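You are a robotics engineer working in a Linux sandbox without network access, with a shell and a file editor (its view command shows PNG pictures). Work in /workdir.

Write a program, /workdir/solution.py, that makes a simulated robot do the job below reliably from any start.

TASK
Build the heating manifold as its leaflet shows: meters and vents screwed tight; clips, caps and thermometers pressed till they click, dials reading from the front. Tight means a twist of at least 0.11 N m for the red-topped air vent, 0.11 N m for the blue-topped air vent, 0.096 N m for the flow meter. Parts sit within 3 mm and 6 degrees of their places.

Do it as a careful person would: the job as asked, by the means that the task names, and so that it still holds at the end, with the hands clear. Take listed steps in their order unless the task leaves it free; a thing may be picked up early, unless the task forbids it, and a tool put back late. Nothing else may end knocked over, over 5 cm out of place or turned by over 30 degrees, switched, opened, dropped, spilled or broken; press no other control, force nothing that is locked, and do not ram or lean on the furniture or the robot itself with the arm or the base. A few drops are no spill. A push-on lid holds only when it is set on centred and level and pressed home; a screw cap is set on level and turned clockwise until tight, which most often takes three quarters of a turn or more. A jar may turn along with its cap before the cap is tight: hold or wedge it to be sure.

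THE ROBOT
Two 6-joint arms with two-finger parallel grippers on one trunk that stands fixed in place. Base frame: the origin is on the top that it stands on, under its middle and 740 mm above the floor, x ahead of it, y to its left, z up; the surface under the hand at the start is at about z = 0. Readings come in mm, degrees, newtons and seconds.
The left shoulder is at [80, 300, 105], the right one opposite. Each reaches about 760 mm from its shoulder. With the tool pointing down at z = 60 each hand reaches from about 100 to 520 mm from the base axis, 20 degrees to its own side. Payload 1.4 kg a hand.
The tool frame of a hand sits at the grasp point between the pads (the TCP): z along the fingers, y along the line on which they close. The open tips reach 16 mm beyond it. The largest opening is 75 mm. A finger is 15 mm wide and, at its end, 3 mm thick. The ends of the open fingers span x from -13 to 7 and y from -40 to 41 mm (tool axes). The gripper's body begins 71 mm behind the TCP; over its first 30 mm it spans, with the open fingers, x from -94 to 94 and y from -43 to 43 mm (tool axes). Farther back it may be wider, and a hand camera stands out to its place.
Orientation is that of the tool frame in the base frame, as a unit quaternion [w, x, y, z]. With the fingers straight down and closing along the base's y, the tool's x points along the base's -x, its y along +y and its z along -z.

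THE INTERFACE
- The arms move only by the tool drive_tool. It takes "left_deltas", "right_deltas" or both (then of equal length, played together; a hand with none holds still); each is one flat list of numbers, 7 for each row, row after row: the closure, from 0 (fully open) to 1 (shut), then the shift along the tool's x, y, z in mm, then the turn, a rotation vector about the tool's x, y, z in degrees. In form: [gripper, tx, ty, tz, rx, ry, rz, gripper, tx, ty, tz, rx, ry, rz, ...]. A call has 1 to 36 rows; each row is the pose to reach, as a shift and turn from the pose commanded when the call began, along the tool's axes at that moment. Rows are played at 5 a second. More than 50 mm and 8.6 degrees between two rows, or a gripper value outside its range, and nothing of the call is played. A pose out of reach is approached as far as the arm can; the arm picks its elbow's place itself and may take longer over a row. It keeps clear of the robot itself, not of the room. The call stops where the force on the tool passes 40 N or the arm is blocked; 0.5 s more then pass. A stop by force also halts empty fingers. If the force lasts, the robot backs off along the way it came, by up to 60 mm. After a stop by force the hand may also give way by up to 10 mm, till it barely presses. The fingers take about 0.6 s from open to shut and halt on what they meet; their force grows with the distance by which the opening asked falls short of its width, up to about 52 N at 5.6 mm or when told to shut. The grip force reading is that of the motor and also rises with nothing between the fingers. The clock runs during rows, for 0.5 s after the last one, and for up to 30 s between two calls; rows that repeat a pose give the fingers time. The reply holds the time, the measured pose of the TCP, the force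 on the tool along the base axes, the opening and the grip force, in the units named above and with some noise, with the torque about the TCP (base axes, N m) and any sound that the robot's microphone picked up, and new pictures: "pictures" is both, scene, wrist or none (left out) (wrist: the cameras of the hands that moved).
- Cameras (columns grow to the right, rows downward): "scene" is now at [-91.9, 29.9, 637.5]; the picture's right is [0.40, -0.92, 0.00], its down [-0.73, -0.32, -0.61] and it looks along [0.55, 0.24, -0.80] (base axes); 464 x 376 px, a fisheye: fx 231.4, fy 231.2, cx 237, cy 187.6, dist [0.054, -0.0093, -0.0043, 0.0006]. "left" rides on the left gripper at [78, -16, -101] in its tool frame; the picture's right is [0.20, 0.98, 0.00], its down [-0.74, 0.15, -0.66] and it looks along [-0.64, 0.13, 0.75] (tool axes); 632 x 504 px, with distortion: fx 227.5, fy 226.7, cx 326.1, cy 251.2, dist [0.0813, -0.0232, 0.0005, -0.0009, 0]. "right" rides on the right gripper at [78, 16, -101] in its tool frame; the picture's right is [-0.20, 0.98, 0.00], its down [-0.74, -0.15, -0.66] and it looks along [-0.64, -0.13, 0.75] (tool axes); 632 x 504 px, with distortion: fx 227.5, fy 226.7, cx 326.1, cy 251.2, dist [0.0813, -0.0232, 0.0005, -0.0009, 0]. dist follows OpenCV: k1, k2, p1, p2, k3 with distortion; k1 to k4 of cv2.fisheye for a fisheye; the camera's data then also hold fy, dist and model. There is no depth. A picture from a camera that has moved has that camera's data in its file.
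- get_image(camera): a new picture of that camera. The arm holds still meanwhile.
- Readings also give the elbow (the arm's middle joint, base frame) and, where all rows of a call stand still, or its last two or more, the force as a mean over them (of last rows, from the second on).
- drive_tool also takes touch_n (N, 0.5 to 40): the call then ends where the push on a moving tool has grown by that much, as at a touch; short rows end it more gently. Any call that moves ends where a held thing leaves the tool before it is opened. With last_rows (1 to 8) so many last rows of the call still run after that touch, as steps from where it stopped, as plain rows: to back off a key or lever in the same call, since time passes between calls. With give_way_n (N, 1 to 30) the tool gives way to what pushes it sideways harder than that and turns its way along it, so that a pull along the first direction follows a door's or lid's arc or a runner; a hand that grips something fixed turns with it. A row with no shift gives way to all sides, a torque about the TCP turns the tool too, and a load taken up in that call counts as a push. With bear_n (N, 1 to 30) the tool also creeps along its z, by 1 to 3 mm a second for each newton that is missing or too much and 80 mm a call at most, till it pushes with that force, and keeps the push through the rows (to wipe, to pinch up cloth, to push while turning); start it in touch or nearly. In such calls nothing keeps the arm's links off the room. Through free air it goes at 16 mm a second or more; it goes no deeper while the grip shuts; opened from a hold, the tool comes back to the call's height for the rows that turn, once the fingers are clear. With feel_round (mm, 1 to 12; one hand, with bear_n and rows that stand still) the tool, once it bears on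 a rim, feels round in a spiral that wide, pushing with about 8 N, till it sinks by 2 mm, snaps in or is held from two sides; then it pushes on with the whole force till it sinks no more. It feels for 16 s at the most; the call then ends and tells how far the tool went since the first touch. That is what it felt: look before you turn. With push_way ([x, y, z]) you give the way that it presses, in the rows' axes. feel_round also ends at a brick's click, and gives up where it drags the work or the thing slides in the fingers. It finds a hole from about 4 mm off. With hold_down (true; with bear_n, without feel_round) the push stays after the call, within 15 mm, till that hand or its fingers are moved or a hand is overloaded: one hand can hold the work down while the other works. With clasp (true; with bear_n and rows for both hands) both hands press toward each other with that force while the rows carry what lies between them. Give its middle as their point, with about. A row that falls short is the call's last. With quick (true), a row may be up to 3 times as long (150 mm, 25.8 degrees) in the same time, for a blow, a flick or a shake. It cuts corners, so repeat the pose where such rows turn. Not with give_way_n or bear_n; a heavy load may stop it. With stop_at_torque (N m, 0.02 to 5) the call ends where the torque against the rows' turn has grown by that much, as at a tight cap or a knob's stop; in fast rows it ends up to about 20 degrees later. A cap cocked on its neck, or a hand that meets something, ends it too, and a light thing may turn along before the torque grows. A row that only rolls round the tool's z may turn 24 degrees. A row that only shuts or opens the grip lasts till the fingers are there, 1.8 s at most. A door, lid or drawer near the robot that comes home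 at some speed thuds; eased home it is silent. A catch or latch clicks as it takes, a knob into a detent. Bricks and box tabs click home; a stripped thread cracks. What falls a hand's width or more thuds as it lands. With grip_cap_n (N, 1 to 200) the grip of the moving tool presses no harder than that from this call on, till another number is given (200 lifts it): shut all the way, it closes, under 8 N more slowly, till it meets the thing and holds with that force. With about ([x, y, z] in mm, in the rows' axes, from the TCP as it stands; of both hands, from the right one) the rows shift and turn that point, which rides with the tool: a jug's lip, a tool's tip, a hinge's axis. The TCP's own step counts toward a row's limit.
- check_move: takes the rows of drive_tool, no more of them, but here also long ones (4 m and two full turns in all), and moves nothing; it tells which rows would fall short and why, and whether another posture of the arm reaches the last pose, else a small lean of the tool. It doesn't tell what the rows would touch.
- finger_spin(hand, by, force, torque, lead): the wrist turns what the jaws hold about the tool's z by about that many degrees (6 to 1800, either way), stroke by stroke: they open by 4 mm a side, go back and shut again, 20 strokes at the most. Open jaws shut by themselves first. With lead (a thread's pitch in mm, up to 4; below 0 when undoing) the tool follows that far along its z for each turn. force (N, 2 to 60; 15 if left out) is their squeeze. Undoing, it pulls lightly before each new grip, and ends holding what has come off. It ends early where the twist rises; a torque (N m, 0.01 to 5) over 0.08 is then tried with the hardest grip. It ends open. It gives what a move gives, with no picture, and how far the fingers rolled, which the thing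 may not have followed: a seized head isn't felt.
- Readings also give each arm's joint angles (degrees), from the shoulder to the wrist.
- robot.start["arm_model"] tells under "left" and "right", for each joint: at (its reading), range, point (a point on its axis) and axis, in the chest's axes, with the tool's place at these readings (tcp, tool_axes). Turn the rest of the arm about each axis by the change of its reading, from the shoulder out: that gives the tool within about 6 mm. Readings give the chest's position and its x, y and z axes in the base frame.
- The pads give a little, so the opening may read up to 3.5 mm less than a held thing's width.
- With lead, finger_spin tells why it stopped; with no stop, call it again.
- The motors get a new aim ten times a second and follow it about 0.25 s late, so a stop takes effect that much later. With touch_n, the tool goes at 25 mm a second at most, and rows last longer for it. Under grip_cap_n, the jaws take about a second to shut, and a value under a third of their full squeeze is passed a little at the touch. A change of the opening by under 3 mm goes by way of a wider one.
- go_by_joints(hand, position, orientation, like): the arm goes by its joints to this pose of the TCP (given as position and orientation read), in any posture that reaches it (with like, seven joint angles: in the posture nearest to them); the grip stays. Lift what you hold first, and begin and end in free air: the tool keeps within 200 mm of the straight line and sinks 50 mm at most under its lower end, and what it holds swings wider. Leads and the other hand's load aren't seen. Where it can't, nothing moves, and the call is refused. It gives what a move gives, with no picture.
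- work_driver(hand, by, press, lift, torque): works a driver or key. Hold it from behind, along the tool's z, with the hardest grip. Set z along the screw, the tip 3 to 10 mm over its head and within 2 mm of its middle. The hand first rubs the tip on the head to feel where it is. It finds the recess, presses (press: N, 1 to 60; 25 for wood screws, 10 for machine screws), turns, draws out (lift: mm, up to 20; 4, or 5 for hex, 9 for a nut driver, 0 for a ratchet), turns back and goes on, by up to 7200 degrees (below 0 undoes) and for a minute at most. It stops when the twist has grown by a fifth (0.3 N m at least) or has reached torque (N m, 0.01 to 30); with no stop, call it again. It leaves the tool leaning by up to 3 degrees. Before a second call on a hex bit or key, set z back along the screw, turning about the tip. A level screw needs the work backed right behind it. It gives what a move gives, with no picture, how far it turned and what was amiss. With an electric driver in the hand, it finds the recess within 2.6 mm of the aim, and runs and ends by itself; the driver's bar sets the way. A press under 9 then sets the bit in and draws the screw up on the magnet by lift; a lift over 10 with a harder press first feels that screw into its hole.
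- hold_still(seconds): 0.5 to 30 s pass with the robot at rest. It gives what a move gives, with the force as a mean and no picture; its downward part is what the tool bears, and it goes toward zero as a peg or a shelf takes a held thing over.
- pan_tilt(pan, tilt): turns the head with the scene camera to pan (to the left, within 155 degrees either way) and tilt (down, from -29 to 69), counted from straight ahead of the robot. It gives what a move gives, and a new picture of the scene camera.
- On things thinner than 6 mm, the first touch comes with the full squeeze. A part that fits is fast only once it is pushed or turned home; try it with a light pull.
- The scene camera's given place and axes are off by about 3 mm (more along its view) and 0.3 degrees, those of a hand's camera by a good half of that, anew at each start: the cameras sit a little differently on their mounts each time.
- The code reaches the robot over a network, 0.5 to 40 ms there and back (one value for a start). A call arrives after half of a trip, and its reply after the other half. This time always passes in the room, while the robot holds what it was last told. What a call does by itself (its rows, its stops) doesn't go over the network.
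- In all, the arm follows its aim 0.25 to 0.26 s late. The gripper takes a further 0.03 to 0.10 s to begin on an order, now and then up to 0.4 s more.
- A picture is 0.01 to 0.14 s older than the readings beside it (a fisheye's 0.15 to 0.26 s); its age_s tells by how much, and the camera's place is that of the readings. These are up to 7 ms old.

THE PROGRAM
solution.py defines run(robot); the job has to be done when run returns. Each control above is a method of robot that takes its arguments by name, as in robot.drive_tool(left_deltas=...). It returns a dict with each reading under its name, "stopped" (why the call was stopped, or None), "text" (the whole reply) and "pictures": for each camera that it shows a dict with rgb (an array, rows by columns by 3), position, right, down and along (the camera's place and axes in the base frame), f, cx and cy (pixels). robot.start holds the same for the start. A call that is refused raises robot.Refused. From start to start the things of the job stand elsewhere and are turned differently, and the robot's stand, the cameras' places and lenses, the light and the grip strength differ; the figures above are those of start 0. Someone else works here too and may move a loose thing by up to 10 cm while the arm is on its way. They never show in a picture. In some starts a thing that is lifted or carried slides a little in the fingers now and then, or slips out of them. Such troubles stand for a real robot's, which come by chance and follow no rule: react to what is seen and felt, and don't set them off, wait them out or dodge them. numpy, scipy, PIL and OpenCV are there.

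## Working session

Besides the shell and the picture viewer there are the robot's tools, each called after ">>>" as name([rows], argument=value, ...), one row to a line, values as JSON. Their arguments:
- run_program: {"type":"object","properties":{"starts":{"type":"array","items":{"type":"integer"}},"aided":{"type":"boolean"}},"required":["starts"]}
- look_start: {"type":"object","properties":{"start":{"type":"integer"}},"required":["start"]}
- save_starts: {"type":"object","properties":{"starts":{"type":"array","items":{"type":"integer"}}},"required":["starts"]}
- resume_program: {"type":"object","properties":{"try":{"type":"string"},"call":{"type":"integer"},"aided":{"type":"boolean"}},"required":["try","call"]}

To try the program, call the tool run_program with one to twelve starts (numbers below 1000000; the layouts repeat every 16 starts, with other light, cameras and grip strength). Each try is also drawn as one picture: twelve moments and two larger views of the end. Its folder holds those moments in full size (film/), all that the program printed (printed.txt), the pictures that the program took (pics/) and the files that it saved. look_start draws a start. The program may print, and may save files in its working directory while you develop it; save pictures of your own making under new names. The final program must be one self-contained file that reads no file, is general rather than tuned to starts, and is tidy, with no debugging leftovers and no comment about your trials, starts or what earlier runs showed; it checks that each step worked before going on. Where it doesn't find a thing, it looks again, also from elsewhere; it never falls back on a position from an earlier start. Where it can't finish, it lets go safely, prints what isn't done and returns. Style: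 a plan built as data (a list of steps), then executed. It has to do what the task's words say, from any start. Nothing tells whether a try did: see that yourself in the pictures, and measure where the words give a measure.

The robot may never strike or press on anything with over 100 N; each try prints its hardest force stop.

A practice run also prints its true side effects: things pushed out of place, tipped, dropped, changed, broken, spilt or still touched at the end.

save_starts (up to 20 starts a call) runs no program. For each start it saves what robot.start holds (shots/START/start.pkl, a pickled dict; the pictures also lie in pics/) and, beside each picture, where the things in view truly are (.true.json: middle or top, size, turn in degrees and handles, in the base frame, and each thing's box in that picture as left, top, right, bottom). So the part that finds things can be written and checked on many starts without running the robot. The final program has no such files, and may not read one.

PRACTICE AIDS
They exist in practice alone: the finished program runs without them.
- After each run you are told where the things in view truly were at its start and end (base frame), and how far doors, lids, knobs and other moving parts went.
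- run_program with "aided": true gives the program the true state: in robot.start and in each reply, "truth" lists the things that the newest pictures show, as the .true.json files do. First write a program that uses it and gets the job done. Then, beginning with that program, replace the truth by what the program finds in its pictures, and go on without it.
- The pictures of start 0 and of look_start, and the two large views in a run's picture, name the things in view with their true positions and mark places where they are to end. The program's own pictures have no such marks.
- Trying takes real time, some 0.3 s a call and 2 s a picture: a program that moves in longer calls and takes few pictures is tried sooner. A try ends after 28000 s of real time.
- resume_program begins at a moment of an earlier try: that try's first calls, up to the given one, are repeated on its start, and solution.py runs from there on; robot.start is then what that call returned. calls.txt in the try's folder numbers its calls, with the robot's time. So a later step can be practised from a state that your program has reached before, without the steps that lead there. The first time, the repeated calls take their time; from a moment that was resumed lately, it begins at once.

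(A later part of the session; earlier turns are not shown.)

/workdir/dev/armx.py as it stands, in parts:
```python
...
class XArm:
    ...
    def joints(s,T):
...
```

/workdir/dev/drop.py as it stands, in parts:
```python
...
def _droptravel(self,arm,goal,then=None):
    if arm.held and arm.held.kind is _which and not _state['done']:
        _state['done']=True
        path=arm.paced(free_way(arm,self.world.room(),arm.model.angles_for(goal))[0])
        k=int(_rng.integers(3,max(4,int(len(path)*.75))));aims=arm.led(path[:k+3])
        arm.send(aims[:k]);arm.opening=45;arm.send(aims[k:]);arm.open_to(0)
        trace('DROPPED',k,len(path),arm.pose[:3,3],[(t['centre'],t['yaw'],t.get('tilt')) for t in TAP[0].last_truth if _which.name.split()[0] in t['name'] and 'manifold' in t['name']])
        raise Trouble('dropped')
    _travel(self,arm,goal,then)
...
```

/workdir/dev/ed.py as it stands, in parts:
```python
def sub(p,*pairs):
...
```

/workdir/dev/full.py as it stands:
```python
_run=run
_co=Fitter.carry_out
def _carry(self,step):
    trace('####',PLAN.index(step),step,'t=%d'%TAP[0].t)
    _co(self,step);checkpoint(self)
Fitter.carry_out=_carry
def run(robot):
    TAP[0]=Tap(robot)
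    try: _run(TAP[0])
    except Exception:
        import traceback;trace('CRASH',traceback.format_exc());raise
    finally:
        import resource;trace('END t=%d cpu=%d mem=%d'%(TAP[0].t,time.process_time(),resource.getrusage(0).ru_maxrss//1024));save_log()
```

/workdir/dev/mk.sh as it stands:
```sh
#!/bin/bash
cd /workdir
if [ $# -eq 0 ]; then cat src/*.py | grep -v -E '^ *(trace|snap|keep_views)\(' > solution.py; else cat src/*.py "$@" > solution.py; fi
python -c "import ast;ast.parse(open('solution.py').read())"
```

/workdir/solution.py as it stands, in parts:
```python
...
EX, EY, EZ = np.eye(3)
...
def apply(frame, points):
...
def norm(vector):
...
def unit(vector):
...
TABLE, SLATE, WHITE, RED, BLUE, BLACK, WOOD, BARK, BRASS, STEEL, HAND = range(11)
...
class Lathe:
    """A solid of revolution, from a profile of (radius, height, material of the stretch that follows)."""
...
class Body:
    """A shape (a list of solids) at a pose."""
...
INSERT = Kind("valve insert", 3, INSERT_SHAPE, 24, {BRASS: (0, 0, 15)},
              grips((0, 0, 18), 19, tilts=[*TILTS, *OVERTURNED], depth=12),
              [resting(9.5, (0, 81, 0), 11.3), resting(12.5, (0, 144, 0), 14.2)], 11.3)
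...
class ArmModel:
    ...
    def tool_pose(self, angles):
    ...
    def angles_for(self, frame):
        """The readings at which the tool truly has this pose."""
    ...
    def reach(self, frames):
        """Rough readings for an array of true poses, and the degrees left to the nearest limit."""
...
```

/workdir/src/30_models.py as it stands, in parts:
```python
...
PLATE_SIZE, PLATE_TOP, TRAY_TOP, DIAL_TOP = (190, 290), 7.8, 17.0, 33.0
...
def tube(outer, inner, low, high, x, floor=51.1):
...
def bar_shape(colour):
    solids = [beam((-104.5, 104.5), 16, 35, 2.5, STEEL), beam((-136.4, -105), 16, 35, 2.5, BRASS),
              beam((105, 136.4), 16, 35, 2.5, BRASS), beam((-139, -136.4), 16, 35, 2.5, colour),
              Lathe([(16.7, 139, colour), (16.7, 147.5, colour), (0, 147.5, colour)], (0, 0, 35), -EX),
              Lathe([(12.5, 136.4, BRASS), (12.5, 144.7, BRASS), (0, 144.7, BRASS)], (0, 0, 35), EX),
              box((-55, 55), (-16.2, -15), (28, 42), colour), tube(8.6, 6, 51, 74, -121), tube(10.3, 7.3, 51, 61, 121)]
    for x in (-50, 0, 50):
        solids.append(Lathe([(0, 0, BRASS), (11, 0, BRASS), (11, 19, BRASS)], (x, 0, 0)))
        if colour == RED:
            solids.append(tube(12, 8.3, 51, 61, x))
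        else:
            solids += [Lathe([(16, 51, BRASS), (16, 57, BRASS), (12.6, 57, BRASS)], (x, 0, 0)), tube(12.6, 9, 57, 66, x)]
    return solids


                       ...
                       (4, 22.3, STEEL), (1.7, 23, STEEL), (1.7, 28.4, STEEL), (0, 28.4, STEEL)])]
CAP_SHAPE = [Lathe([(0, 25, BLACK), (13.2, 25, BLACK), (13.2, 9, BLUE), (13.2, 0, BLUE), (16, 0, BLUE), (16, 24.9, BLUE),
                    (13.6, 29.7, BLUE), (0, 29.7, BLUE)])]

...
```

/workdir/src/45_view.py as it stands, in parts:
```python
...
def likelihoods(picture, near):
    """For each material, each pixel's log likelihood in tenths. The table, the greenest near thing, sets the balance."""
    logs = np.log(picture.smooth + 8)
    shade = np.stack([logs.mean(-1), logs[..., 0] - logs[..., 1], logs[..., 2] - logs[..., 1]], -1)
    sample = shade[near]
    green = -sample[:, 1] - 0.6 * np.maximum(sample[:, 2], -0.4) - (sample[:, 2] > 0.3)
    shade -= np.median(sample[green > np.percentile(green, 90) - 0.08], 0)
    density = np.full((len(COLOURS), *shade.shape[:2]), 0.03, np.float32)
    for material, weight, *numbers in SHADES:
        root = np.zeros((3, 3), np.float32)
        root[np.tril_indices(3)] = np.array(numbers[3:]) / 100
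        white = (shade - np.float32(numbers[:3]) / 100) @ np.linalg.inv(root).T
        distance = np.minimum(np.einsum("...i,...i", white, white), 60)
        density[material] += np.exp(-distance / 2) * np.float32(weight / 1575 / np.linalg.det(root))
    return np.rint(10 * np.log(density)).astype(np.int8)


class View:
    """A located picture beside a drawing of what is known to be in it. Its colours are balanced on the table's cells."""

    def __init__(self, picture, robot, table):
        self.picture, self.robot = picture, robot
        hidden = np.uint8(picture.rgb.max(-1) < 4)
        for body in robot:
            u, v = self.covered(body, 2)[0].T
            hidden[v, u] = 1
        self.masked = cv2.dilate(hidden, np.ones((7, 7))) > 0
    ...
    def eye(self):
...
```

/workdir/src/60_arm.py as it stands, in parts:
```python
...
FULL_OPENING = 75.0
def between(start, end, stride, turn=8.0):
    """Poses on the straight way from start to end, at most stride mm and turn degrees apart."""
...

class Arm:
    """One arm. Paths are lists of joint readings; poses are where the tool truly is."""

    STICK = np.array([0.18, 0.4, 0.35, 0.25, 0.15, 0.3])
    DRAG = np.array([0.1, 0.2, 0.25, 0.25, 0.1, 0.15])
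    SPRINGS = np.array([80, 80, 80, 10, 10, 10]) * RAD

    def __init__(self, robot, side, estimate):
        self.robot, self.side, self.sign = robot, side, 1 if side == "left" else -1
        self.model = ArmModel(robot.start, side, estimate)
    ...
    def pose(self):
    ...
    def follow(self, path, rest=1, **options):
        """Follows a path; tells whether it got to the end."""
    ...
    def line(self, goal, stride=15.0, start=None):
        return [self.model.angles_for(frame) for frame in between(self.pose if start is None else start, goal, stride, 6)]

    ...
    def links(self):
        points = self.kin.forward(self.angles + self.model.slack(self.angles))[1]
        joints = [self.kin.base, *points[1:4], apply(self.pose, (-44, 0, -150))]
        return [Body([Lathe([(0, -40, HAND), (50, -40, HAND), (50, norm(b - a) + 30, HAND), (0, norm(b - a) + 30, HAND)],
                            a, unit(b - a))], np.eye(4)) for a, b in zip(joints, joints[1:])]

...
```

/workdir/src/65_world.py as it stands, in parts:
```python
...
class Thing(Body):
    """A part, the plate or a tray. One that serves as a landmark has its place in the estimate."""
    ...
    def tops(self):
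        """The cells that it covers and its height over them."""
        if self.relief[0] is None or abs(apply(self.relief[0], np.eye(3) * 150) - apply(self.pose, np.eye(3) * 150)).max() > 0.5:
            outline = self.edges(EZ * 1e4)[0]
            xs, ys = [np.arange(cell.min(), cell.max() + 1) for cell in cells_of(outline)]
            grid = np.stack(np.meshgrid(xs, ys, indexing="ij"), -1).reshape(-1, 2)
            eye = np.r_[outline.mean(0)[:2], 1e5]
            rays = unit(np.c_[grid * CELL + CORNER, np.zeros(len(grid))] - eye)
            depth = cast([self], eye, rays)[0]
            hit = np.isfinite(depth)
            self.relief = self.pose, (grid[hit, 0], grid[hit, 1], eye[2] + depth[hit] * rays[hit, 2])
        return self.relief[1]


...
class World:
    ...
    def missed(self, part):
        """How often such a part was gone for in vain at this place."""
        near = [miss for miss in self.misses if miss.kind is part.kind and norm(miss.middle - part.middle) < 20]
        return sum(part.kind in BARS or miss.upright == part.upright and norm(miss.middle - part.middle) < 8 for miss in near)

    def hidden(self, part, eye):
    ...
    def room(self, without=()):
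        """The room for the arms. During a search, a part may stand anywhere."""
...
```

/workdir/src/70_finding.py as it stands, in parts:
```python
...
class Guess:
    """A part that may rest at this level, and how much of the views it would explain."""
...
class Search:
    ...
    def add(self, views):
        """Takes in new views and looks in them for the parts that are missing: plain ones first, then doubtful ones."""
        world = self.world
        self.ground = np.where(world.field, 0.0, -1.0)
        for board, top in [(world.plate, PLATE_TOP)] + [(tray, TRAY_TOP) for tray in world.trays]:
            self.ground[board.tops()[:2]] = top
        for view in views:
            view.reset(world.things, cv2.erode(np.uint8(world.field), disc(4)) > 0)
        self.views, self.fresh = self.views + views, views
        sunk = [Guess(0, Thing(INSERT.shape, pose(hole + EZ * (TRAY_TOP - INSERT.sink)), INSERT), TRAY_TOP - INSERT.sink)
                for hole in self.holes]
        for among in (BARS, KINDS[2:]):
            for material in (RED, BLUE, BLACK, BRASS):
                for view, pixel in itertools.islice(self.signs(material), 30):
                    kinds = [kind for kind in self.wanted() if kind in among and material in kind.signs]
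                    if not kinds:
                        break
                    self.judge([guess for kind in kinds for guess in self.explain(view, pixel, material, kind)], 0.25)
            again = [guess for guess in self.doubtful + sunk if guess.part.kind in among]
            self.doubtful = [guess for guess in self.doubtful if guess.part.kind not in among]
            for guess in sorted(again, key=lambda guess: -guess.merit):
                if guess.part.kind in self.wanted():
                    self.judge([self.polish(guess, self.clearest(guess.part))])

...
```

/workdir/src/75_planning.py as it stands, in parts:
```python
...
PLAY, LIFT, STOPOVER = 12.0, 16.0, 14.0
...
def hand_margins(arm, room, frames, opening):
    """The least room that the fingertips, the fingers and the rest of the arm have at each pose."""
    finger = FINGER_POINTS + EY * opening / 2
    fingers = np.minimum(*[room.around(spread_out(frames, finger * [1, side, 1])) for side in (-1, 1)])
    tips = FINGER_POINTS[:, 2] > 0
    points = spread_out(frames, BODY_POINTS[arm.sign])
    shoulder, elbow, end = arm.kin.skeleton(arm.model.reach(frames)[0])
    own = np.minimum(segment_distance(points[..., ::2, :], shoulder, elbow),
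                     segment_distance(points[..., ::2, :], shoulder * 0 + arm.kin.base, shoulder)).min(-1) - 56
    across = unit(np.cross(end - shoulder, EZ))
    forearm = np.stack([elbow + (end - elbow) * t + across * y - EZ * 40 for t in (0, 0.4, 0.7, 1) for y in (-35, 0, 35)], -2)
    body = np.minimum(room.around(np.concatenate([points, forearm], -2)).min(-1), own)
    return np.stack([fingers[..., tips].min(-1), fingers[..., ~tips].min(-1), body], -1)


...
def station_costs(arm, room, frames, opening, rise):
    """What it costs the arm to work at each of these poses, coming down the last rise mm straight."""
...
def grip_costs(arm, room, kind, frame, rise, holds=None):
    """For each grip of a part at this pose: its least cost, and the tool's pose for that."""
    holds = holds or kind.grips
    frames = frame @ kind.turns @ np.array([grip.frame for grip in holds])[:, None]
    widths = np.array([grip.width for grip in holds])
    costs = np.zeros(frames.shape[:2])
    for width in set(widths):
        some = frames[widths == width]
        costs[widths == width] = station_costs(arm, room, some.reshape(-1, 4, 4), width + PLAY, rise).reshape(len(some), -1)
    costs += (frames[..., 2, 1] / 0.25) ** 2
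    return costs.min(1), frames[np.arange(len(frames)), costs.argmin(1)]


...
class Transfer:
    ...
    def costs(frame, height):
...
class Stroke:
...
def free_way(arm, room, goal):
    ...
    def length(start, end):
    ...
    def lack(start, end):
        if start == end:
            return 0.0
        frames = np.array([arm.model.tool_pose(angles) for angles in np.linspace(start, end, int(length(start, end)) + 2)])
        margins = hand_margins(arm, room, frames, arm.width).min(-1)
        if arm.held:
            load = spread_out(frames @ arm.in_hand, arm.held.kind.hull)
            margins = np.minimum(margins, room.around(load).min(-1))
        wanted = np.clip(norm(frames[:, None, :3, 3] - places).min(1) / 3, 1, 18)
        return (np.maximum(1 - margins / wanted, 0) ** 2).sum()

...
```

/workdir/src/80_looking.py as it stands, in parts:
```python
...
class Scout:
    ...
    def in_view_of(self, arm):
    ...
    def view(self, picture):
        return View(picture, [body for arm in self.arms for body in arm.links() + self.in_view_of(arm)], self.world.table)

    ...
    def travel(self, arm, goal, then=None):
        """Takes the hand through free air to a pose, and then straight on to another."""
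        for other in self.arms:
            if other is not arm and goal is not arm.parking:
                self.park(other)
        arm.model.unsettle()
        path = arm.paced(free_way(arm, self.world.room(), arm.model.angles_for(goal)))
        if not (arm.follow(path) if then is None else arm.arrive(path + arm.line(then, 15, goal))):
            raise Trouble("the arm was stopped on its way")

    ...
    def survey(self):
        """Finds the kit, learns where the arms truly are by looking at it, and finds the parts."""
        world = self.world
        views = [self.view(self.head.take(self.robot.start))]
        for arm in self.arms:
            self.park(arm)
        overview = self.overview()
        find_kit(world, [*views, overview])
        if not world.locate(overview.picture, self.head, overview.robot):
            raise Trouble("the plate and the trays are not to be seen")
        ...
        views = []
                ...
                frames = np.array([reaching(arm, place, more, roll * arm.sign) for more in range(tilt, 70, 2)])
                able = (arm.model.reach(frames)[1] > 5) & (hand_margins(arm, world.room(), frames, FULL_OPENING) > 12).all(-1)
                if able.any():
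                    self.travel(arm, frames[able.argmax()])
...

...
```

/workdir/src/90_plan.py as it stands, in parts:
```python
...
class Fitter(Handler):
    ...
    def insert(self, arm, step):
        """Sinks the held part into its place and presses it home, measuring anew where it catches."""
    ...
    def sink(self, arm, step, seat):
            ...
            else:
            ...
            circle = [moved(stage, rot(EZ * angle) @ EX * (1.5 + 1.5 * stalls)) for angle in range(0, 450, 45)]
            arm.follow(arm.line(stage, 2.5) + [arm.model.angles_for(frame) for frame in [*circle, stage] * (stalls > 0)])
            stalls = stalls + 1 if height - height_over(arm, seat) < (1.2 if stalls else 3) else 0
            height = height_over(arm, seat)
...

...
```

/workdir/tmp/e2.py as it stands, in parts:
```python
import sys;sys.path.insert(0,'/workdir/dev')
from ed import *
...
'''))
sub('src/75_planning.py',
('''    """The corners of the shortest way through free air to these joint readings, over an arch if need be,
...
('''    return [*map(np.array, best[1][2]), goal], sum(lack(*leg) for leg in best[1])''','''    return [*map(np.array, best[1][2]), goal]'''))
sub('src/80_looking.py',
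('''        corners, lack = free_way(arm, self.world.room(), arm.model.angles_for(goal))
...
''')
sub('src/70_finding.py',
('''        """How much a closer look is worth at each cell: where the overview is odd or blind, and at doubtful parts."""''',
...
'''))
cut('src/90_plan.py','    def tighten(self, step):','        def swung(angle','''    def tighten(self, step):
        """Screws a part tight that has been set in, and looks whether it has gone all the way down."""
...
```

```bash
cd /workdir && export OMP_NUM_THREADS=1 OPENBLAS_NUM_THREADS=1 && cat > tmp/e3.py <<'E'
import sys;sys.path.insert(0,'/workdir/dev')
from ed import *
sub('dev/drop.py',('arm.model.angles_for(goal))[0])','arm.model.angles_for(goal)))'))
sub('src/30_models.py',
('(12.6, 57, BRASS)], (x, 0, 0)), tube(12.6, 9, 57, 66, x)]','(12.6, 57, BRASS)], (x, 0, 0)),\n                       tube(12.6, 9, 57, 66, x)]'),
('(16, 0, BLUE), (16, 24.9, BLUE),\n                    (13.6','(16, 0, BLUE),\n                    (16, 24.9, BLUE), (13.6'))
sub('src/45_view.py',
('''"""For each material, each pixel's log likelihood in tenths. The table, the greenest near thing, sets the balance."""''',
 '''"""For each material, each pixel's log likelihood in tenths. The greenest near thing is taken for the table."""'''),
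('''Its colours are balanced on the table's cells."""''','''Its colours are balanced on the table."""'''))
sub('src/60_arm.py',
('''        return [self.model.angles_for(frame) for frame in between(self.pose if start is None else start, goal, stride, 6)]''',
'''        start = self.pose if start is None else start
        return [self.model.angles_for(frame) for frame in between(start, goal, stride, 6)]'''),
('''        return [Body([Lathe([(0, -40, HAND), (50, -40, HAND), (50, norm(b - a) + 30, HAND), (0, norm(b - a) + 30, HAND)],
                            a, unit(b - a))], np.eye(4)) for a, b in zip(joints, joints[1:])]''',
'''        return [Body([rod(a, b)], np.eye(4)) for a, b in zip(joints, joints[1:])]'''),
('''class Arm:
''','''def rod(start, end):
    """A solid that takes in an arm's link between two joints."""
    top = norm(end - start) + 30
    return Lathe([(0, -40, HAND), (50, -40, HAND), (50, top, HAND), (0, top, HAND)], start, unit(end - start))


class Arm:
'''))
sub('src/65_world.py',
('''        if self.relief[0] is None or abs(apply(self.relief[0], np.eye(3) * 150) - apply(self.pose, np.eye(3) * 150)).max() > 0.5:''',
'''        probes = np.eye(3) * 150
        if self.relief[0] is None or abs(apply(self.relief[0], probes) - apply(self.pose, probes)).max() > 0.5:'''),
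('''miss.upright == part.upright and norm(miss.middle - part.middle) < 8 for miss in near)''',
'''miss.upright == part.upright and norm(miss.middle - part.middle) < 8
                   for miss in near)'''))
sub('src/70_finding.py',
('''        sunk = [Guess(0, Thing(INSERT.shape, pose(hole + EZ * (TRAY_TOP - INSERT.sink)), INSERT), TRAY_TOP - INSERT.sink)
                for hole in self.holes]
''','''        level = TRAY_TOP - INSERT.sink
        sunk = [Guess(0, Thing(INSERT.shape, pose(hole + EZ * level), INSERT), level) for hole in self.holes]
'''))
sub('src/75_planning.py',
('''- EZ * 40 for t in (0, 0.4, 0.7, 1) for y in (-35, 0, 35)], -2)''','''- EZ * 40
                        for t in (0, 0.4, 0.7, 1) for y in (-35, 0, 35)], -2)'''),
('''        some = frames[widths == width]
        costs[widths == width] = station_costs(arm, room, some.reshape(-1, 4, 4), width + PLAY, rise).reshape(len(some), -1)
''','''        some = frames[widths == width].reshape(-1, 4, 4)
        costs[widths == width] = station_costs(arm, room, some, width + PLAY, rise).reshape(-1, len(kind.turns))
'''),
('''        frames = np.array([arm.model.tool_pose(angles) for angles in np.linspace(start, end, int(length(start, end)) + 2)])
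''','''        path = np.linspace(start, end, int(length(start, end)) + 2)
        frames = np.array([arm.model.tool_pose(angles) for angles in path])
'''))
sub('src/80_looking.py',
('''        return View(picture, [body for arm in self.arms for body in arm.links() + self.in_view_of(arm)], self.world.table)''',
'''        robot = [body for arm in self.arms for body in arm.links() + self.in_view_of(arm)]
        return View(picture, robot, self.world.table)'''),
('''                able = (arm.model.reach(frames)[1] > 5) & (hand_margins(arm, world.room(), frames, FULL_OPENING) > 12).all(-1)
''','''                free = (hand_margins(arm, world.room(), frames, FULL_OPENING) > 12).all(-1)
                able = free & (arm.model.reach(frames)[1] > 5)
'''))
sub('src/90_plan.py',
('''            arm.follow(arm.line(stage, 2.5) + [arm.model.angles_for(frame) for frame in [*circle, stage] * (stalls > 0)])
''','''            stirring = [arm.model.angles_for(frame) for frame in [*circle, stage]] if stalls else []
            arm.follow(arm.line(stage, 2.5) + stirring)
'''))
E
python tmp/e3.py; dev/mk.sh; awk 'length>120' solution.py
cat > dev/lint.py <<'E'
import ast,re,builtins,collections
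s=open('/workdir/solution.py').read();t=ast.parse(s)
words=collections.Counter(re.findall(r'[A-Za-z_]\w*',re.sub(r'""".*?"""','',s,flags=re.S)))
defs=set()
for n in ast.walk(t):
    if isinstance(n,(ast.FunctionDef,ast.ClassDef)): defs.add(n.name)
    if isinstance(n,ast.Name) and isinstance(n.ctx,ast.Store): defs.add(n.id)
    if isinstance(n,ast.Attribute) and isinstance(n.ctx,ast.Store): defs.add(n.attr)
    if isinstance(n,ast.arg): defs.add(n.arg)
    if isinstance(n,ast.alias): defs.add(n.asname or n.name)
print('unused',[d for d in defs if words[d]<2])
print('undefined',{n.id for n in ast.walk(t) if isinstance(n,ast.Name) and n.id not in defs and not hasattr(builtins,n.id)})
for f in ast.walk(t):
    if isinstance(f,ast.FunctionDef):
        st={n.id for n in ast.walk(f) if isinstance(n,ast.Name) and isinstance(n.ctx,ast.Store)}|{a.arg for a in f.args.args}
        ld={n.id for n in ast.walk(f) if isinstance(n,ast.Name) and isinstance(n.ctx,ast.Load)}
        if st-ld-{'_','self'}: print(f.name,st-ld-{'_','self'})
E
python dev/lint.py
```

```text
unused ['run', '__str__']
undefined {'trouble'}
```

```bash
cd /workdir && dev/mk.sh dev/dbg.py dev/full.py dev/drop2.py && rm -rf tmp/src_029 && cp -r src tmp/src_029
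df -h /workdir | tail -1; du -sh runs
```

```text
/dev/vda        252G   21G   61G  26% /
19G	runs
```

>>> run_program(starts=[203,209,213,218], aided=true)

```text
start 203: the program ran to its end; ended at 2468 s after 1016 calls; force stops 0; side effects: none; picture: runs/030_start203/film.png
truly, at the start (base frame, mm): red-ended manifold bar middle [296.0, 701.0, 37.0], turned 143.0 degrees; blue-ended manifold bar middle [301.0, 530.0, 42.0], turned 5.0 degrees; valve insert middle [196.0, -258.0, 15.0], turned 173.0 degrees; valve insert middle [426.0, 301.0, 15.0], turned 43.0 degrees; valve insert middle [51.0, -162.0, 15.0], turned -47.0 degrees; bar clip middle [215.0, 13.0, 42.0], turned -90.0 degrees; bar clip middle [215.0, -49.0, 42.0], turned -90.0 degrees; bar clip middle [215.0, -111.0, 42.0], turned -90.0 degrees; bar clip middle [197.0, -166.0, 42.0], turned -55.0 degrees; flow meter middle [350.0, 13.0, 38.0], turned -90.0 degrees; flow meter middle [350.0, -49.0, 38.0], turned -90.0 degrees; flow meter middle [350.0, -111.0, 38.0], turned -90.0 degrees; valve cap middle [417.0, 13.0, 32.0], turned -90.0 degrees; valve cap middle [417.0, -49.0, 32.0], turned -90.0 degrees; valve cap middle [417.0, -111.0, 32.0], turned -90.0 degrees; red-topped air vent middle [587.0, -122.0, 30.0], turned -89.0 degrees
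truly, at the end (base frame, mm): red-ended manifold bar middle [333.0, 232.0, 49.0], turned -90.0 degrees; blue-ended manifold bar middle [237.0, 231.0, 49.0], turned -90.0 degrees; bar clip middle [333.0, 315.0, 45.0], turned 90.0 degrees; bar clip middle [333.0, 145.0, 45.0], turned -90.0 degrees; bar clip middle [237.0, 315.0, 45.0], turned -90.0 degrees; bar clip middle [237.0, 145.0, 45.0], turned -90.0 degrees; flow meter middle [333.0, 230.0, 98.0], turned -90.0 degrees; flow meter middle [333.0, 180.0, 98.0], turned 126.0 degrees; flow meter middle [333.0, 280.0, 98.0], turned -31.0 degrees; valve cap middle [237.0, 280.0, 84.0], turned 39.0 degrees; valve cap middle [237.0, 180.0, 84.0], turned -131.0 degrees; valve cap middle [237.0, 230.0, 84.0], turned -60.0 degrees; red-topped air vent middle [333.0, 109.0, 99.0], turned 27.0 degrees; blue-topped air vent middle [627.0, 18.0, 17.0], turned -143.0 degrees; dial thermometer middle [333.0, 351.0, 83.0], turned -90.0 degrees; dial thermometer middle [237.0, 351.0, 83.0], turned -88.0 degrees
clip on the plate, pressed till it clicks: the clip slipped out of the fingers
flow meter on the red bar, screwed tight: the flow meter slipped out of the fingers
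flow meter on the red bar, screwed tight: dropped
valve insert on the blue bar, set in: dropped
valve insert on the blue bar, set in: no valve insert is within reach
valve insert on the blue bar, set in: no valve insert is to be found
valve insert on the blue bar, set in: no valve insert is to be found
valve insert on the blue bar, set in: no valve insert is to be found
valve insert on the blue bar, set in: no valve insert is to be found
valve insert on the blue bar, set in: no valve insert is to be found
valve insert on the blue bar, set in: no valve insert is to be found
valve cap on the blue bar, pressed till it clicks: the valve cap slipped out of the fingers
valve cap on the blue bar, pressed till it clicks: the valve cap slipped out of the fingers
valve cap on the blue bar, pressed till it clicks: the valve cap slipped out of the fingers
red vent on the red bar, screwed tight: dropped
blue vent on the blue bar, screwed tight: the blue vent slipped out of the fingers
blue vent on the blue bar, screwed tight: no blue vent is to be found
blue vent on the blue bar, screwed tight: no blue vent is to be found
blue vent on the blue bar, screwed tight: no blue vent is to be found
blue vent on the blue bar, screwed tight: no blue vent is to be found
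blue vent on the blue bar, screwed tight: no blue vent is to be found
blue vent on the blue bar, screwed tight: no blue vent is to be found
red thermometer on the red bar, pressed till it clicks: the red thermometer slipped out of the fingers
blue thermometer on the blue bar, pressed till it clicks: dropped
The manifold is built.

start 209: the program ran to its end; ended at 1506 s after 705 calls; force stops 0; side effects: none; picture: runs/030_start209/film.png
truly, at the start (base frame, mm): red-ended manifold bar middle [290.0, 531.0, 37.0], turned -1.0 degrees; blue-ended manifold bar middle [364.0, 330.0, 42.0], turned 0.0 degrees; valve insert middle [151.0, -222.0, 15.0], turned -120.0 degrees; valve insert middle [198.0, -41.0, 15.0], turned -177.0 degrees; bar clip middle [265.0, -187.0, 42.0], turned -90.0 degrees; bar clip middle [273.0, -236.0, 42.0], turned -81.0 degrees; bar clip middle [265.0, -311.0, 42.0], turned -90.0 degrees; bar clip middle [265.0, -373.0, 42.0], turned -90.0 degrees; flow meter middle [400.0, -187.0, 38.0], turned -90.0 degrees; flow meter middle [400.0, -249.0, 38.0], turned -90.0 degrees; flow meter middle [400.0, -311.0, 38.0], turned -90.0 degrees; valve cap middle [467.0, -187.0, 32.0], turned -90.0 degrees; valve cap middle [467.0, -249.0, 32.0], turned -90.0 degrees; valve cap middle [486.0, -317.0, 32.0], turned 86.0 degrees; red-topped air vent middle [279.0, -465.0, 14.0], turned 10.0 degrees; blue-topped air vent middle [552.0, -247.0, 30.0], turned 91.0 degrees
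truly, at the end (base frame, mm): red-ended manifold bar middle [383.0, 31.0, 49.0], turned -90.0 degrees; blue-ended manifold bar middle [287.0, 31.0, 49.0], turned -90.0 degrees; bar clip middle [383.0, 115.0, 45.0], turned -90.0 degrees; bar clip middle [383.0, -55.0, 45.0], turned -90.0 degrees; bar clip middle [287.0, 115.0, 45.0], turned 90.0 degrees; bar clip middle [366.0, -325.0, 26.0], turned -86.0 degrees; flow meter middle [383.0, -21.0, 98.0], turned 60.0 degrees; flow meter middle [383.0, 79.0, 98.0], turned -29.0 degrees; flow meter middle [383.0, 29.0, 98.0], turned -75.0 degrees; valve cap middle [287.0, -20.0, 84.0], turned -47.0 degrees; valve cap middle [287.0, 80.0, 84.0], turned 13.0 degrees; valve cap middle [287.0, 30.0, 84.0], turned 147.0 degrees; red-topped air vent middle [383.0, -92.0, 99.0], turned -101.0 degrees; blue-topped air vent middle [286.0, -91.0, 99.0], turned 125.0 degrees; dial thermometer middle [383.0, 150.0, 83.0], turned -89.0 degrees; dial thermometer middle [287.0, 151.0, 83.0], turned -90.0 degrees
clip on the plate, pressed till it clicks: the clip slipped out of the fingers
clip on the plate, pressed till it clicks: the clip is not where it was seen
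clip on the plate, pressed till it clicks: the clip has shifted
clip on the plate, pressed till it clicks: the clip has shifted
clip on the plate, pressed till it clicks: the fingers did not close on the clip
clip on the plate, pressed till it clicks: no clip is within reach
clip on the plate, pressed till it clicks: no clip is within reach
clip on the plate, pressed till it clicks: the clip is not where it was seen
flow meter on the red bar, screwed tight: dropped
flow meter on the red bar, screwed tight: dropped
valve insert on the blue bar, set in: the valve insert slipped out of the fingers
valve insert on the blue bar, set in: dropped
valve insert on the blue bar, set in: the valve insert is not where it was seen
valve insert on the blue bar, set in: the valve insert slipped out of the fingers
valve insert on the blue bar, set in: the valve insert has shifted
valve cap on the blue bar, pressed till it clicks: the valve cap slipped out of the fingers
valve cap on the blue bar, pressed till it clicks: the valve cap slipped out of the fingers
red vent on the red bar, screwed tight: dropped
blue vent on the blue bar, screwed tight: dropped
red thermometer on the red bar, pressed till it clicks: dropped
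red thermometer on the red bar, pressed till it clicks: the red thermometer cannot be set in as it is held
blue thermometer on the blue bar, pressed till it clicks: dropped
The manifold is built.

start 213: the program ran to its end; ended at 1564 s after 710 calls; force stops 0; side effects: none; picture: runs/030_start213/film.png
truly, at the start (base frame, mm): red-ended manifold bar middle [319.0, 464.0, 42.0], turned 13.0 degrees; blue-ended manifold bar middle [337.0, 386.0, 42.0], turned 13.0 degrees; valve insert middle [475.0, 179.0, 15.0], turned 35.0 degrees; valve insert middle [554.0, -262.0, 15.0], turned 172.0 degrees; valve insert middle [485.0, -23.0, 15.0], turned -145.0 degrees; bar clip middle [265.0, -137.0, 42.0], turned -90.0 degrees; bar clip middle [247.0, -192.0, 42.0], turned 56.0 degrees; bar clip middle [265.0, -261.0, 42.0], turned -90.0 degrees; bar clip middle [251.0, -381.0, 23.0], turned -175.0 degrees; flow meter middle [400.0, -137.0, 38.0], turned -90.0 degrees; flow meter middle [400.0, -199.0, 38.0], turned -90.0 degrees; flow meter middle [400.0, -261.0, 38.0], turned -90.0 degrees; valve cap middle [467.0, -137.0, 32.0], turned -90.0 degrees; valve cap middle [467.0, -199.0, 32.0], turned -90.0 degrees; valve cap middle [467.0, -261.0, 32.0], turned -90.0 degrees; red-topped air vent middle [569.0, -203.0, 30.0], turned -146.0 degrees
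truly, at the end (base frame, mm): red-ended manifold bar middle [383.0, 81.0, 49.0], turned -90.0 degrees; blue-ended manifold bar middle [287.0, 81.0, 49.0], turned -90.0 degrees; valve insert middle [514.0, 274.0, 10.0], turned -163.0 degrees; bar clip middle [287.0, -5.0, 45.0], turned -90.0 degrees; bar clip middle [383.0, 165.0, 45.0], turned 90.0 degrees; bar clip middle [383.0, -5.0, 45.0], turned -91.0 degrees; bar clip middle [287.0, 165.0, 45.0], turned -90.0 degrees; flow meter middle [383.0, 129.0, 98.0], turned -150.0 degrees; flow meter middle [383.0, 79.0, 98.0], turned -29.0 degrees; flow meter middle [383.0, 29.0, 98.0], turned -60.0 degrees; valve cap middle [287.0, 80.0, 84.0], turned -90.0 degrees; valve cap middle [287.0, 130.0, 84.0], turned -28.0 degrees; valve cap middle [287.0, 30.0, 84.0], turned 9.0 degrees; red-topped air vent middle [383.0, -42.0, 99.0], turned 138.0 degrees; blue-topped air vent middle [624.0, -196.0, 14.0], turned 43.0 degrees; dial thermometer middle [383.0, 200.0, 83.0], turned -89.0 degrees
clip on the plate, pressed till it clicks: dropped
clip on the plate, pressed till it clicks: no clip is within reach
clip on the plate, pressed till it clicks: dropped
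valve insert on the blue bar, set in: dropped
valve insert on the blue bar, set in: the valve insert slipped out of the fingers
valve insert on the blue bar, set in: the valve insert has shifted
valve insert on the blue bar, set in: the valve insert has shifted
valve insert on the blue bar, set in: no valve insert is within reach
valve insert on the blue bar, set in: the valve insert has shifted
valve insert on the blue bar, set in: no valve insert is within reach
valve insert on the blue bar, set in: the valve insert has shifted
valve insert on the blue bar, set in: no valve insert is within reach
valve insert on the blue bar, set in: the valve insert has shifted
valve insert on the blue bar, set in: no valve insert is within reach
valve cap on the blue bar, pressed till it clicks: dropped
valve cap on the blue bar, pressed till it clicks: dropped
red vent on the red bar, screwed tight: dropped
blue vent on the blue bar, screwed tight: dropped
blue vent on the blue bar, screwed tight: no blue vent is within reach
blue vent on the blue bar, screwed tight: no blue vent is within reach
blue vent on the blue bar, screwed tight: no blue vent is within reach
blue vent on the blue bar, screwed tight: no blue vent is within reach
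blue vent on the blue bar, screwed tight: no blue vent is to be found
blue vent on the blue bar, screwed tight: no blue vent is to be found
red thermometer on the red bar, pressed till it clicks: the red thermometer slipped out of the fingers
red thermometer on the red bar, pressed till it clicks: the red thermometer has shifted
blue thermometer on the blue bar, pressed till it clicks: dropped
The manifold is built.

start 218: the program ran to its end; ended at 1964 s after 836 calls; force stops 0; side effects: none; picture: runs/030_start218/film.png
truly, at the start (base frame, mm): red-ended manifold bar middle [375.0, 686.0, 37.0], turned 153.0 degrees; blue-ended manifold bar middle [337.0, 524.0, 42.0], turned 3.0 degrees; valve insert middle [163.0, -23.0, 15.0], turned -125.0 degrees; valve insert middle [580.0, -25.0, 15.0], turned 146.0 degrees; valve insert middle [335.0, -111.0, 20.0], turned -90.0 degrees; bar clip middle [265.0, 13.0, 42.0], turned -90.0 degrees; bar clip middle [265.0, -49.0, 42.0], turned -90.0 degrees; bar clip middle [265.0, -111.0, 42.0], turned -90.0 degrees; bar clip middle [265.0, -173.0, 42.0], turned -90.0 degrees; flow meter middle [400.0, 13.0, 38.0], turned -90.0 degrees; flow meter middle [400.0, -49.0, 38.0], turned -90.0 degrees; flow meter middle [400.0, -111.0, 38.0], turned -90.0 degrees; valve cap middle [467.0, -4.0, 32.0], turned 179.0 degrees; valve cap middle [467.0, -49.0, 32.0], turned -90.0 degrees; valve cap middle [479.0, -111.0, 32.0], turned 165.0 degrees; red-topped air vent middle [196.0, -104.0, 30.0], turned 156.0 degrees
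truly, at the end (base frame, mm): red-ended manifold bar middle [383.0, 231.0, 49.0], turned -90.0 degrees; blue-ended manifold bar middle [287.0, 232.0, 49.0], turned -90.0 degrees; bar clip middle [383.0, 315.0, 45.0], turned 90.0 degrees; bar clip middle [383.0, 145.0, 45.0], turned -90.0 degrees; bar clip middle [287.0, 315.0, 45.0], turned -90.0 degrees; bar clip middle [287.0, 145.0, 45.0], turned -90.0 degrees; flow meter middle [383.0, 230.0, 98.0], turned -74.0 degrees; flow meter middle [383.0, 280.0, 98.0], turned 90.0 degrees; flow meter middle [383.0, 180.0, 98.0], turned -30.0 degrees; valve cap middle [287.0, 230.0, 84.0], turned -92.0 degrees; valve cap middle [287.0, 280.0, 84.0], turned -89.0 degrees; valve cap middle [287.0, 180.0, 84.0], turned 116.0 degrees; red-topped air vent middle [383.0, 109.0, 99.0], turned 74.0 degrees; blue-topped air vent middle [287.0, 109.0, 99.0], turned 72.0 degrees; dial thermometer middle [383.0, 351.0, 83.0], turned -90.0 degrees; dial thermometer middle [287.0, 351.0, 83.0], turned -89.0 degrees
clip on the plate, pressed till it clicks: the clip slipped out of the fingers
clip on the plate, pressed till it clicks: the clip slipped out of the fingers
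flow meter on the red bar, screwed tight: the flow meter slipped out of the fingers
valve insert on the blue bar, set in: the valve insert slipped out of the fingers
valve insert on the blue bar, set in: dropped
valve insert on the blue bar, set in: the valve insert is not to be made out in the hand
valve insert on the blue bar, set in: no valve insert is to be found
valve insert on the blue bar, set in: no valve insert is to be found
valve insert on the blue bar, set in: no valve insert is to be found
valve insert on the blue bar, set in: no valve insert is to be found
valve insert on the blue bar, set in: no valve insert is to be found
valve insert on the blue bar, set in: no valve insert is to be found
valve insert on the blue bar, set in: no valve insert is to be found
valve cap on the blue bar, pressed till it clicks: the valve cap slipped out of the fingers
valve cap on the blue bar, pressed till it clicks: dropped
red vent on the red bar, screwed tight: dropped
blue vent on the blue bar, screwed tight: the blue vent slipped out of the fingers
red thermometer on the red bar, pressed till it clicks: the red thermometer slipped out of the fingers
blue thermometer on the blue bar, pressed till it clicks: dropped
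The manifold is built.
```

```bash
cd /workdir && export OMP_NUM_THREADS=1 OPENBLAS_NUM_THREADS=1 && python dev/dr.py '030*' | cut -c1-190; grep -c "robot's body" runs/030*/trace.txt
```

```text
030_start203
   88 clip[217.021.0119.0][([217,19,42],0 | picks 2 hunts 0 [] 
   194 flowmeter[342.019.0103.0][([344,19,46],0 | picks 2 hunts 0 [] 
   221 flowmeter[358.096.0159.0][([322,-8,28],90 | picks 2 hunts 1 [] 
   315 valveinsert[309.053.0206.0][([310,-10,32],0 | picks 2 hunts 8 [] 
   592 valvecap[401.019.0104.0][([404,19,32],0 | picks 2 hunts 0 [] 
   625 valvecap[400.026.0109.0][([401,26,32],0 | picks 2 hunts 1 [] 
   659 valvecap[402.0-62.0107.0][([410,-61,32],0 | picks 2 hunts 0 [] 
   692 redvent[496.0-36.0138.0][([499,-35,30],0 | picks 2 hunts 1 [] 
   738 bluevent[487.0-48.0105.0][([627,18,17],98 | picks 1 hunts 84 ['be found', 'be found', 'be found', 'be found', 'be found', 'be found'] FAILED
   951 redthermometer[340.0456.0103.0][([345,456,34],0 | picks 2 hunts 0 [] 
   979 bluethermometer[243.0368.0168.0][([258,426,34],0 | picks 2 hunts 0 [] 
030_start209
   82 clip[268.0-364.0121.0][([266,-308,42],0 | picks 2 hunts 1 [] 
   240 flowmeter[253.017.0133.0][([192,24,29],0 | picks 2 hunts 1 [] 
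   294 flowmeter[395.0-114.0130.0][([478,-111,11],90 | picks 3 hunts 0 [] 
   342 valveinsert[189.0-25.095.0][([168,58,15],0 | picks 2 hunts 2 [] 
   378 valveinsert[212.0-141.0127.0][([156,-78,10],79 | picks 3 hunts 2 ['was seen'] 
   424 valveinsert[155.0-56.084.0][([156,33,10],79 | picks 3 hunts 0 ['has shifted'] 
   484 valvecap[455.0-254.0104.0][([458,-253,32],0 | picks 2 hunts 0 [] 
   516 valvecap[455.0-188.0106.0][([458,-188,32],0 | picks 2 hunts 0 [] 
   547 redvent[339.0-416.0102.0][([345,-431,14],90 | picks 2 hunts 0 [] 
   578 bluevent[448.0-189.0191.0][([488,-237,47],0 | picks 2 hunts 0 [] 
   607 redthermometer[383.0197.0147.0][([393,255,30],50 | picks 3 hunts 0 ['is held'] 
   664 bluethermometer[299.0197.0152.0][([309,246,34],0 | picks 2 hunts 1 [] 
030_start213
   65 clip[323.0-57.0130.0][([280,-95,22],124 | picks 2 hunts 1 [] 
   160 clip[299.0-142.085.0][([272,-170,26],90 | picks 3 hunts 1 [] 
   281 valveinsert[410.0225.0207.0][([516,275,10],90 | picks 2 hunts 1 [] 
   320 valveinsert[476.0-35.094.0][([480,-20,10],79 | picks 5 hunts 0 ['has shifted', 'has shifted'] 
   412 valvecap[424.0-99.0160.0][([445,-169,32],0 | picks 2 hunts 1 [] 
   449 valvecap[380.0-68.0156.0][([417,-127,32],0 | picks 2 hunts 0 [] 
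   482 redvent[507.0-148.0139.0][([483,-208,31],90 | picks 2 hunts 1 [] 
   515 bluevent[517.0-264.0113.0][([627,-195,14],90 | picks 1 hunts 34 ['within reach', 'within reach', 'within reach', 'within reach', 'be found', 'be found'] FAILED
   618 redthermometer[397.0325.0106.0][([414,326,27],40] | picks 4 hunts 0 ['has shifted'] 
   667 bluethermometer[297.0238.0151.0][([305,280,34],0 | picks 2 hunts 2 [] 
030_start218
   75 clip[262.017.0120.0][([262,18,42],0 | picks 2 hunts 0 [] 
   107 clip[263.0-39.0119.0][([262,-40,42],0 | picks 2 hunts 0 [] 
   214 flowmeter[389.0-99.0100.0][([392,-99,46],0 | picks 2 hunts 0 [] 
   243 valveinsert[157.0-10.094.0][([176,18,13],144 | picks 2 hunts 0 [] 
   271 valveinsert[509.0-36.0176.0][([473,-79,27],90 | picks 4 hunts 28 ['the hand'] 
   610 valvecap[465.08.0103.0][([470,-0,32],0 | picks 2 hunts 0 [] 
   660 valvecap[400.040.0146.0][([452,-43,32],0 | picks 2 hunts 0 [] 
   698 redvent[258.0-47.0128.0][([173,-14,14],90 | picks 2 hunts 1 [] 
   731 bluevent[152.0-218.0106.0][([108,-100,14],90] | picks 2 hunts 1 [] 
   768 redthermometer[379.0448.0104.0][([383,450,34],0] | picks 2 hunts 0 [] 
   799 bluethermometer[280.0365.0168.0][([381,351,83],0] | picks 2 hunts 0 [] 
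runs/030_start203/trace.txt:0
runs/030_start209/trace.txt:0
runs/030_start213/trace.txt:0
runs/030_start218/trace.txt:0
```

```bash
cd /workdir && f=runs/030_start209/trace.txt; awk '$1>=72 && $1<=200' $f | grep -v "came\|sink\|press \|checkpoint\| gauge\|confirm" | cut -c1-150 | head -90
```

```text
82 #### 3 clip on the plate, pressed till it clicks t=194
82 == clip [266.7 -370.3 41.9] right 15.00 5.15 True
85 spot 0.85 [-0.5 0.2 0.0 0.0 0.0 0.1]
87 spot 0.74 [-0.0 -0.4 0.0 0.0 0.0 -0.0]
88 shut 44.20 [-1.2 -0.3 -0.3 0.0 0.1 -0.1]
91 TROUBLE the clip slipped out of the fingers
95 hunt ['clip'] right [307.0 -363.5 175.3] 3
97    offer clip [368.0 -322.0 26.0] lying 0.33 0.60 
97    offer clip [368.0 -321.0 26.0] lying 0.38 0.60 ACC
97    offer clip [368.0 -322.0 26.0] lying 0.38 0.60 ACC
97    offer clip [367.0 -321.0 26.0] lying 0.35 0.59 ACC
97    offer clip [367.0 -321.0 26.0] lying 0.36 0.59 ACC
97    offer clip [367.0 -321.0 26.0] lying 0.38 0.59 ACC
97    offer clip [368.0 -321.0 26.0] lying 0.38 0.60 ACC
97    offer clip [367.0 -322.0 26.0] lying 0.37 0.59 ACC
97    offer clip [367.0 -321.0 26.0] lying 0.37 0.59 ACC
98 DROPPED clip [268.0 -364.0 121.0] [(array([ 266., -308.,   42.]), 0), (array([ 368., -322.,   26.]), 90)]
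98 == clip [274.3 -232.9 41.9] right 7.50 7.04 True
100 spot 0.91 [-0.3 -0.1 0.0 0.0 0.0 0.3]
100 recognise 0.91 [-0.0 -0.0 0.0 0.0 0.0 0.0] [13.7 13.3 12.0 7.4]
102 spot 0.84 [0.2 0.3 0.0 0.0 0.0 -0.1]
103 shut 43.90 [-0.7 0.1 0.6 0.0 0.0 0.0]
120 #### 4 clip on the plate, pressed till it clicks t=268
120 == clip [266.6 -308.3 41.9] right 15.00 6.61 True
122 spot 0.92 [-0.5 -0.1 0.0 0.0 0.0 0.3]
122 recognise 0.92 [-0.0 0.0 0.0 0.0 0.0 0.0] [13.4 13.0 12.4 5.6]
124 spot 0.79 [-0.1 -0.3 0.0 0.0 0.0 -0.1]
125 shut 44.00 [-0.5 0.0 0.1 -0.1 0.1 -0.1]
142 #### 5 clip on the plate, pressed till it clicks t=312
142 == flow meter [401.3 -307.8 37.5] right 22.50 5.47 [180.0 20.0 0.0]
144 spot 0.74 [0.5 0.4 0.0 0.0 0.0 0.0]
148 spot 0.67 [-0.3 -0.3 0.0 0.0 0.0 0.0]
149 shut 11.90 [-1.4 -1.6 -0.6 0.1 0.2 -0.0]
154 down -0.25
157 == clip [367.5 -321.5 26.0] right 90 45.16 [217.7 -442.3 9.0]
159 spot 0.36 [-0.4 2.2 0.0 0.0 0.0 0.0]
159 recognise 0 [0.0 0.0 0.0 0.0 0.0 0.0] [0.0]
159 TROUBLE the clip is not where it was seen
161    offer clip [366.0 -324.0 26.0] lying 0.31 0.43 
161    offer clip [366.0 -324.0 26.0] lying 0.29 0.43 
161    offer clip [366.0 -324.0 26.0] lying 0.30 0.43 
161    offer clip [366.0 -324.0 26.0] lying 0.30 0.43 
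161    offer clip [366.0 -324.0 26.0] lying 0.30 0.43 
161    offer clip [367.0 -320.0 26.0] lying 0.25 0.58 
161    offer clip [367.0 -320.0 26.0] lying 0.30 0.58 
163 hunt ['clip'] right [338.8 -399.6 189.3] 5
165    offer clip [367.0 -321.0 26.0] lying 0.29 0.61 
165    offer clip [368.0 -322.0 26.0] lying 0.26 0.59 
165    offer clip [367.0 -320.0 26.0] lying 0.27 0.59 
165    offer clip [368.0 -322.0 26.0] lying 0.29 0.61 
165    offer clip [368.0 -321.0 26.0] lying 0.30 0.61 
165    offer clip [367.0 -321.0 26.0] lying 0.25 0.58 
165    offer clip [368.0 -321.0 26.0] lying 0.28 0.60 
165    offer clip [367.0 -320.0 26.0] lying 0.27 0.60 
165    offer clip [367.0 -320.0 26.0] lying 0.28 0.59 
165 hunt ['clip'] right [430.2 -330.8 148.5] 6
167    offer clip [368.0 -322.0 26.0] lying 0.28 0.61 
167    offer clip [368.0 -321.0 26.0] lying 0.30 0.60 
167    offer clip [368.0 -321.0 26.0] lying 0.28 0.60 
167    offer clip [368.0 -321.0 26.0] lying 0.31 0.60 ACC
167    offer clip [368.0 -321.0 26.0] lying 0.29 0.61 
167    offer clip [368.0 -321.0 26.0] lying 0.29 0.61 
167    offer clip [368.0 -321.0 26.0] lying 0.30 0.60 
167    offer clip [368.0 -322.0 26.0] lying 0.28 0.60 
167 hunt ['clip'] right [216.3 -143.8 173.5] 6
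169    offer clip [366.0 -324.0 26.0] lying 0.29 0.47 
169    offer clip [367.0 -320.0 26.0] lying 0.24 0.56 
169    offer clip [367.0 -321.0 26.0] lying 0.29 0.59 ACC
169 hunt ['clip'] right [552.6 -299.4 151.3] 5
171    offer clip [368.0 -322.0 26.0] lying 0.49 0.63 ACC
171 == clip [365.9 -324.6 26.0] right 75 55.70 [205.0 -120.0 9.0]
173 spot 0.36 [-1.2 4.8 0.0 0.0 0.0 0.9]
173 recognise 0.51 [33.1 -20.5 0.0 0.0 -0.0 90.0] [7.6 5.4 4.9 4.4]
173 TROUBLE the clip has shifted
174 == clip [367.7 -321.6 26.0] right -75 68.70 [245.0 -500.0 9.0]
176 spot 0.50 [-0.8 3.5 0.0 -0.0 0.0 0.4]
176 recognise 0.48 [-9.5 36.0 -9.0 87.4 21.6 -0.4] [6.6 5.1 4.8 4.4]
176 TROUBLE the clip has shifted
177 == clip [363.3 -306.3 41.9] right 22.50 8.45 True
179 spot 0.45 [-0.6 2.6 0.0 0.0 0.0 0.1]
179 recognise 0.46 [-0.0 0.1 0.0 0.0 0.0 -0.1] [6.5 5.9 4.8 4.1]
183 spot 0.47 [1.0 -3.3 0.0 0.0 0.0 0.2]
184 shut 0.30 [1.3 -2.1 -0.2 -0.1 0.1 0.3]
185 TROUBLE the fingers did not close on the clip
187    offer clip [364.0 -308.0 42.0]  0.40 0.51 
187    offer clip [364.0 -308.0 42.0]  0.39 0.50 
187    offer clip [364.0 -308.0 42.0]  0.40 0.50 
187    offer clip [364.0 -308.0 42.0]  0.39 0.51 
187    offer clip [364.0 -308.0 42.0]  0.39 0.50 
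187    offer clip [364.0 -308.0 42.0]  0.32 0.52 
```

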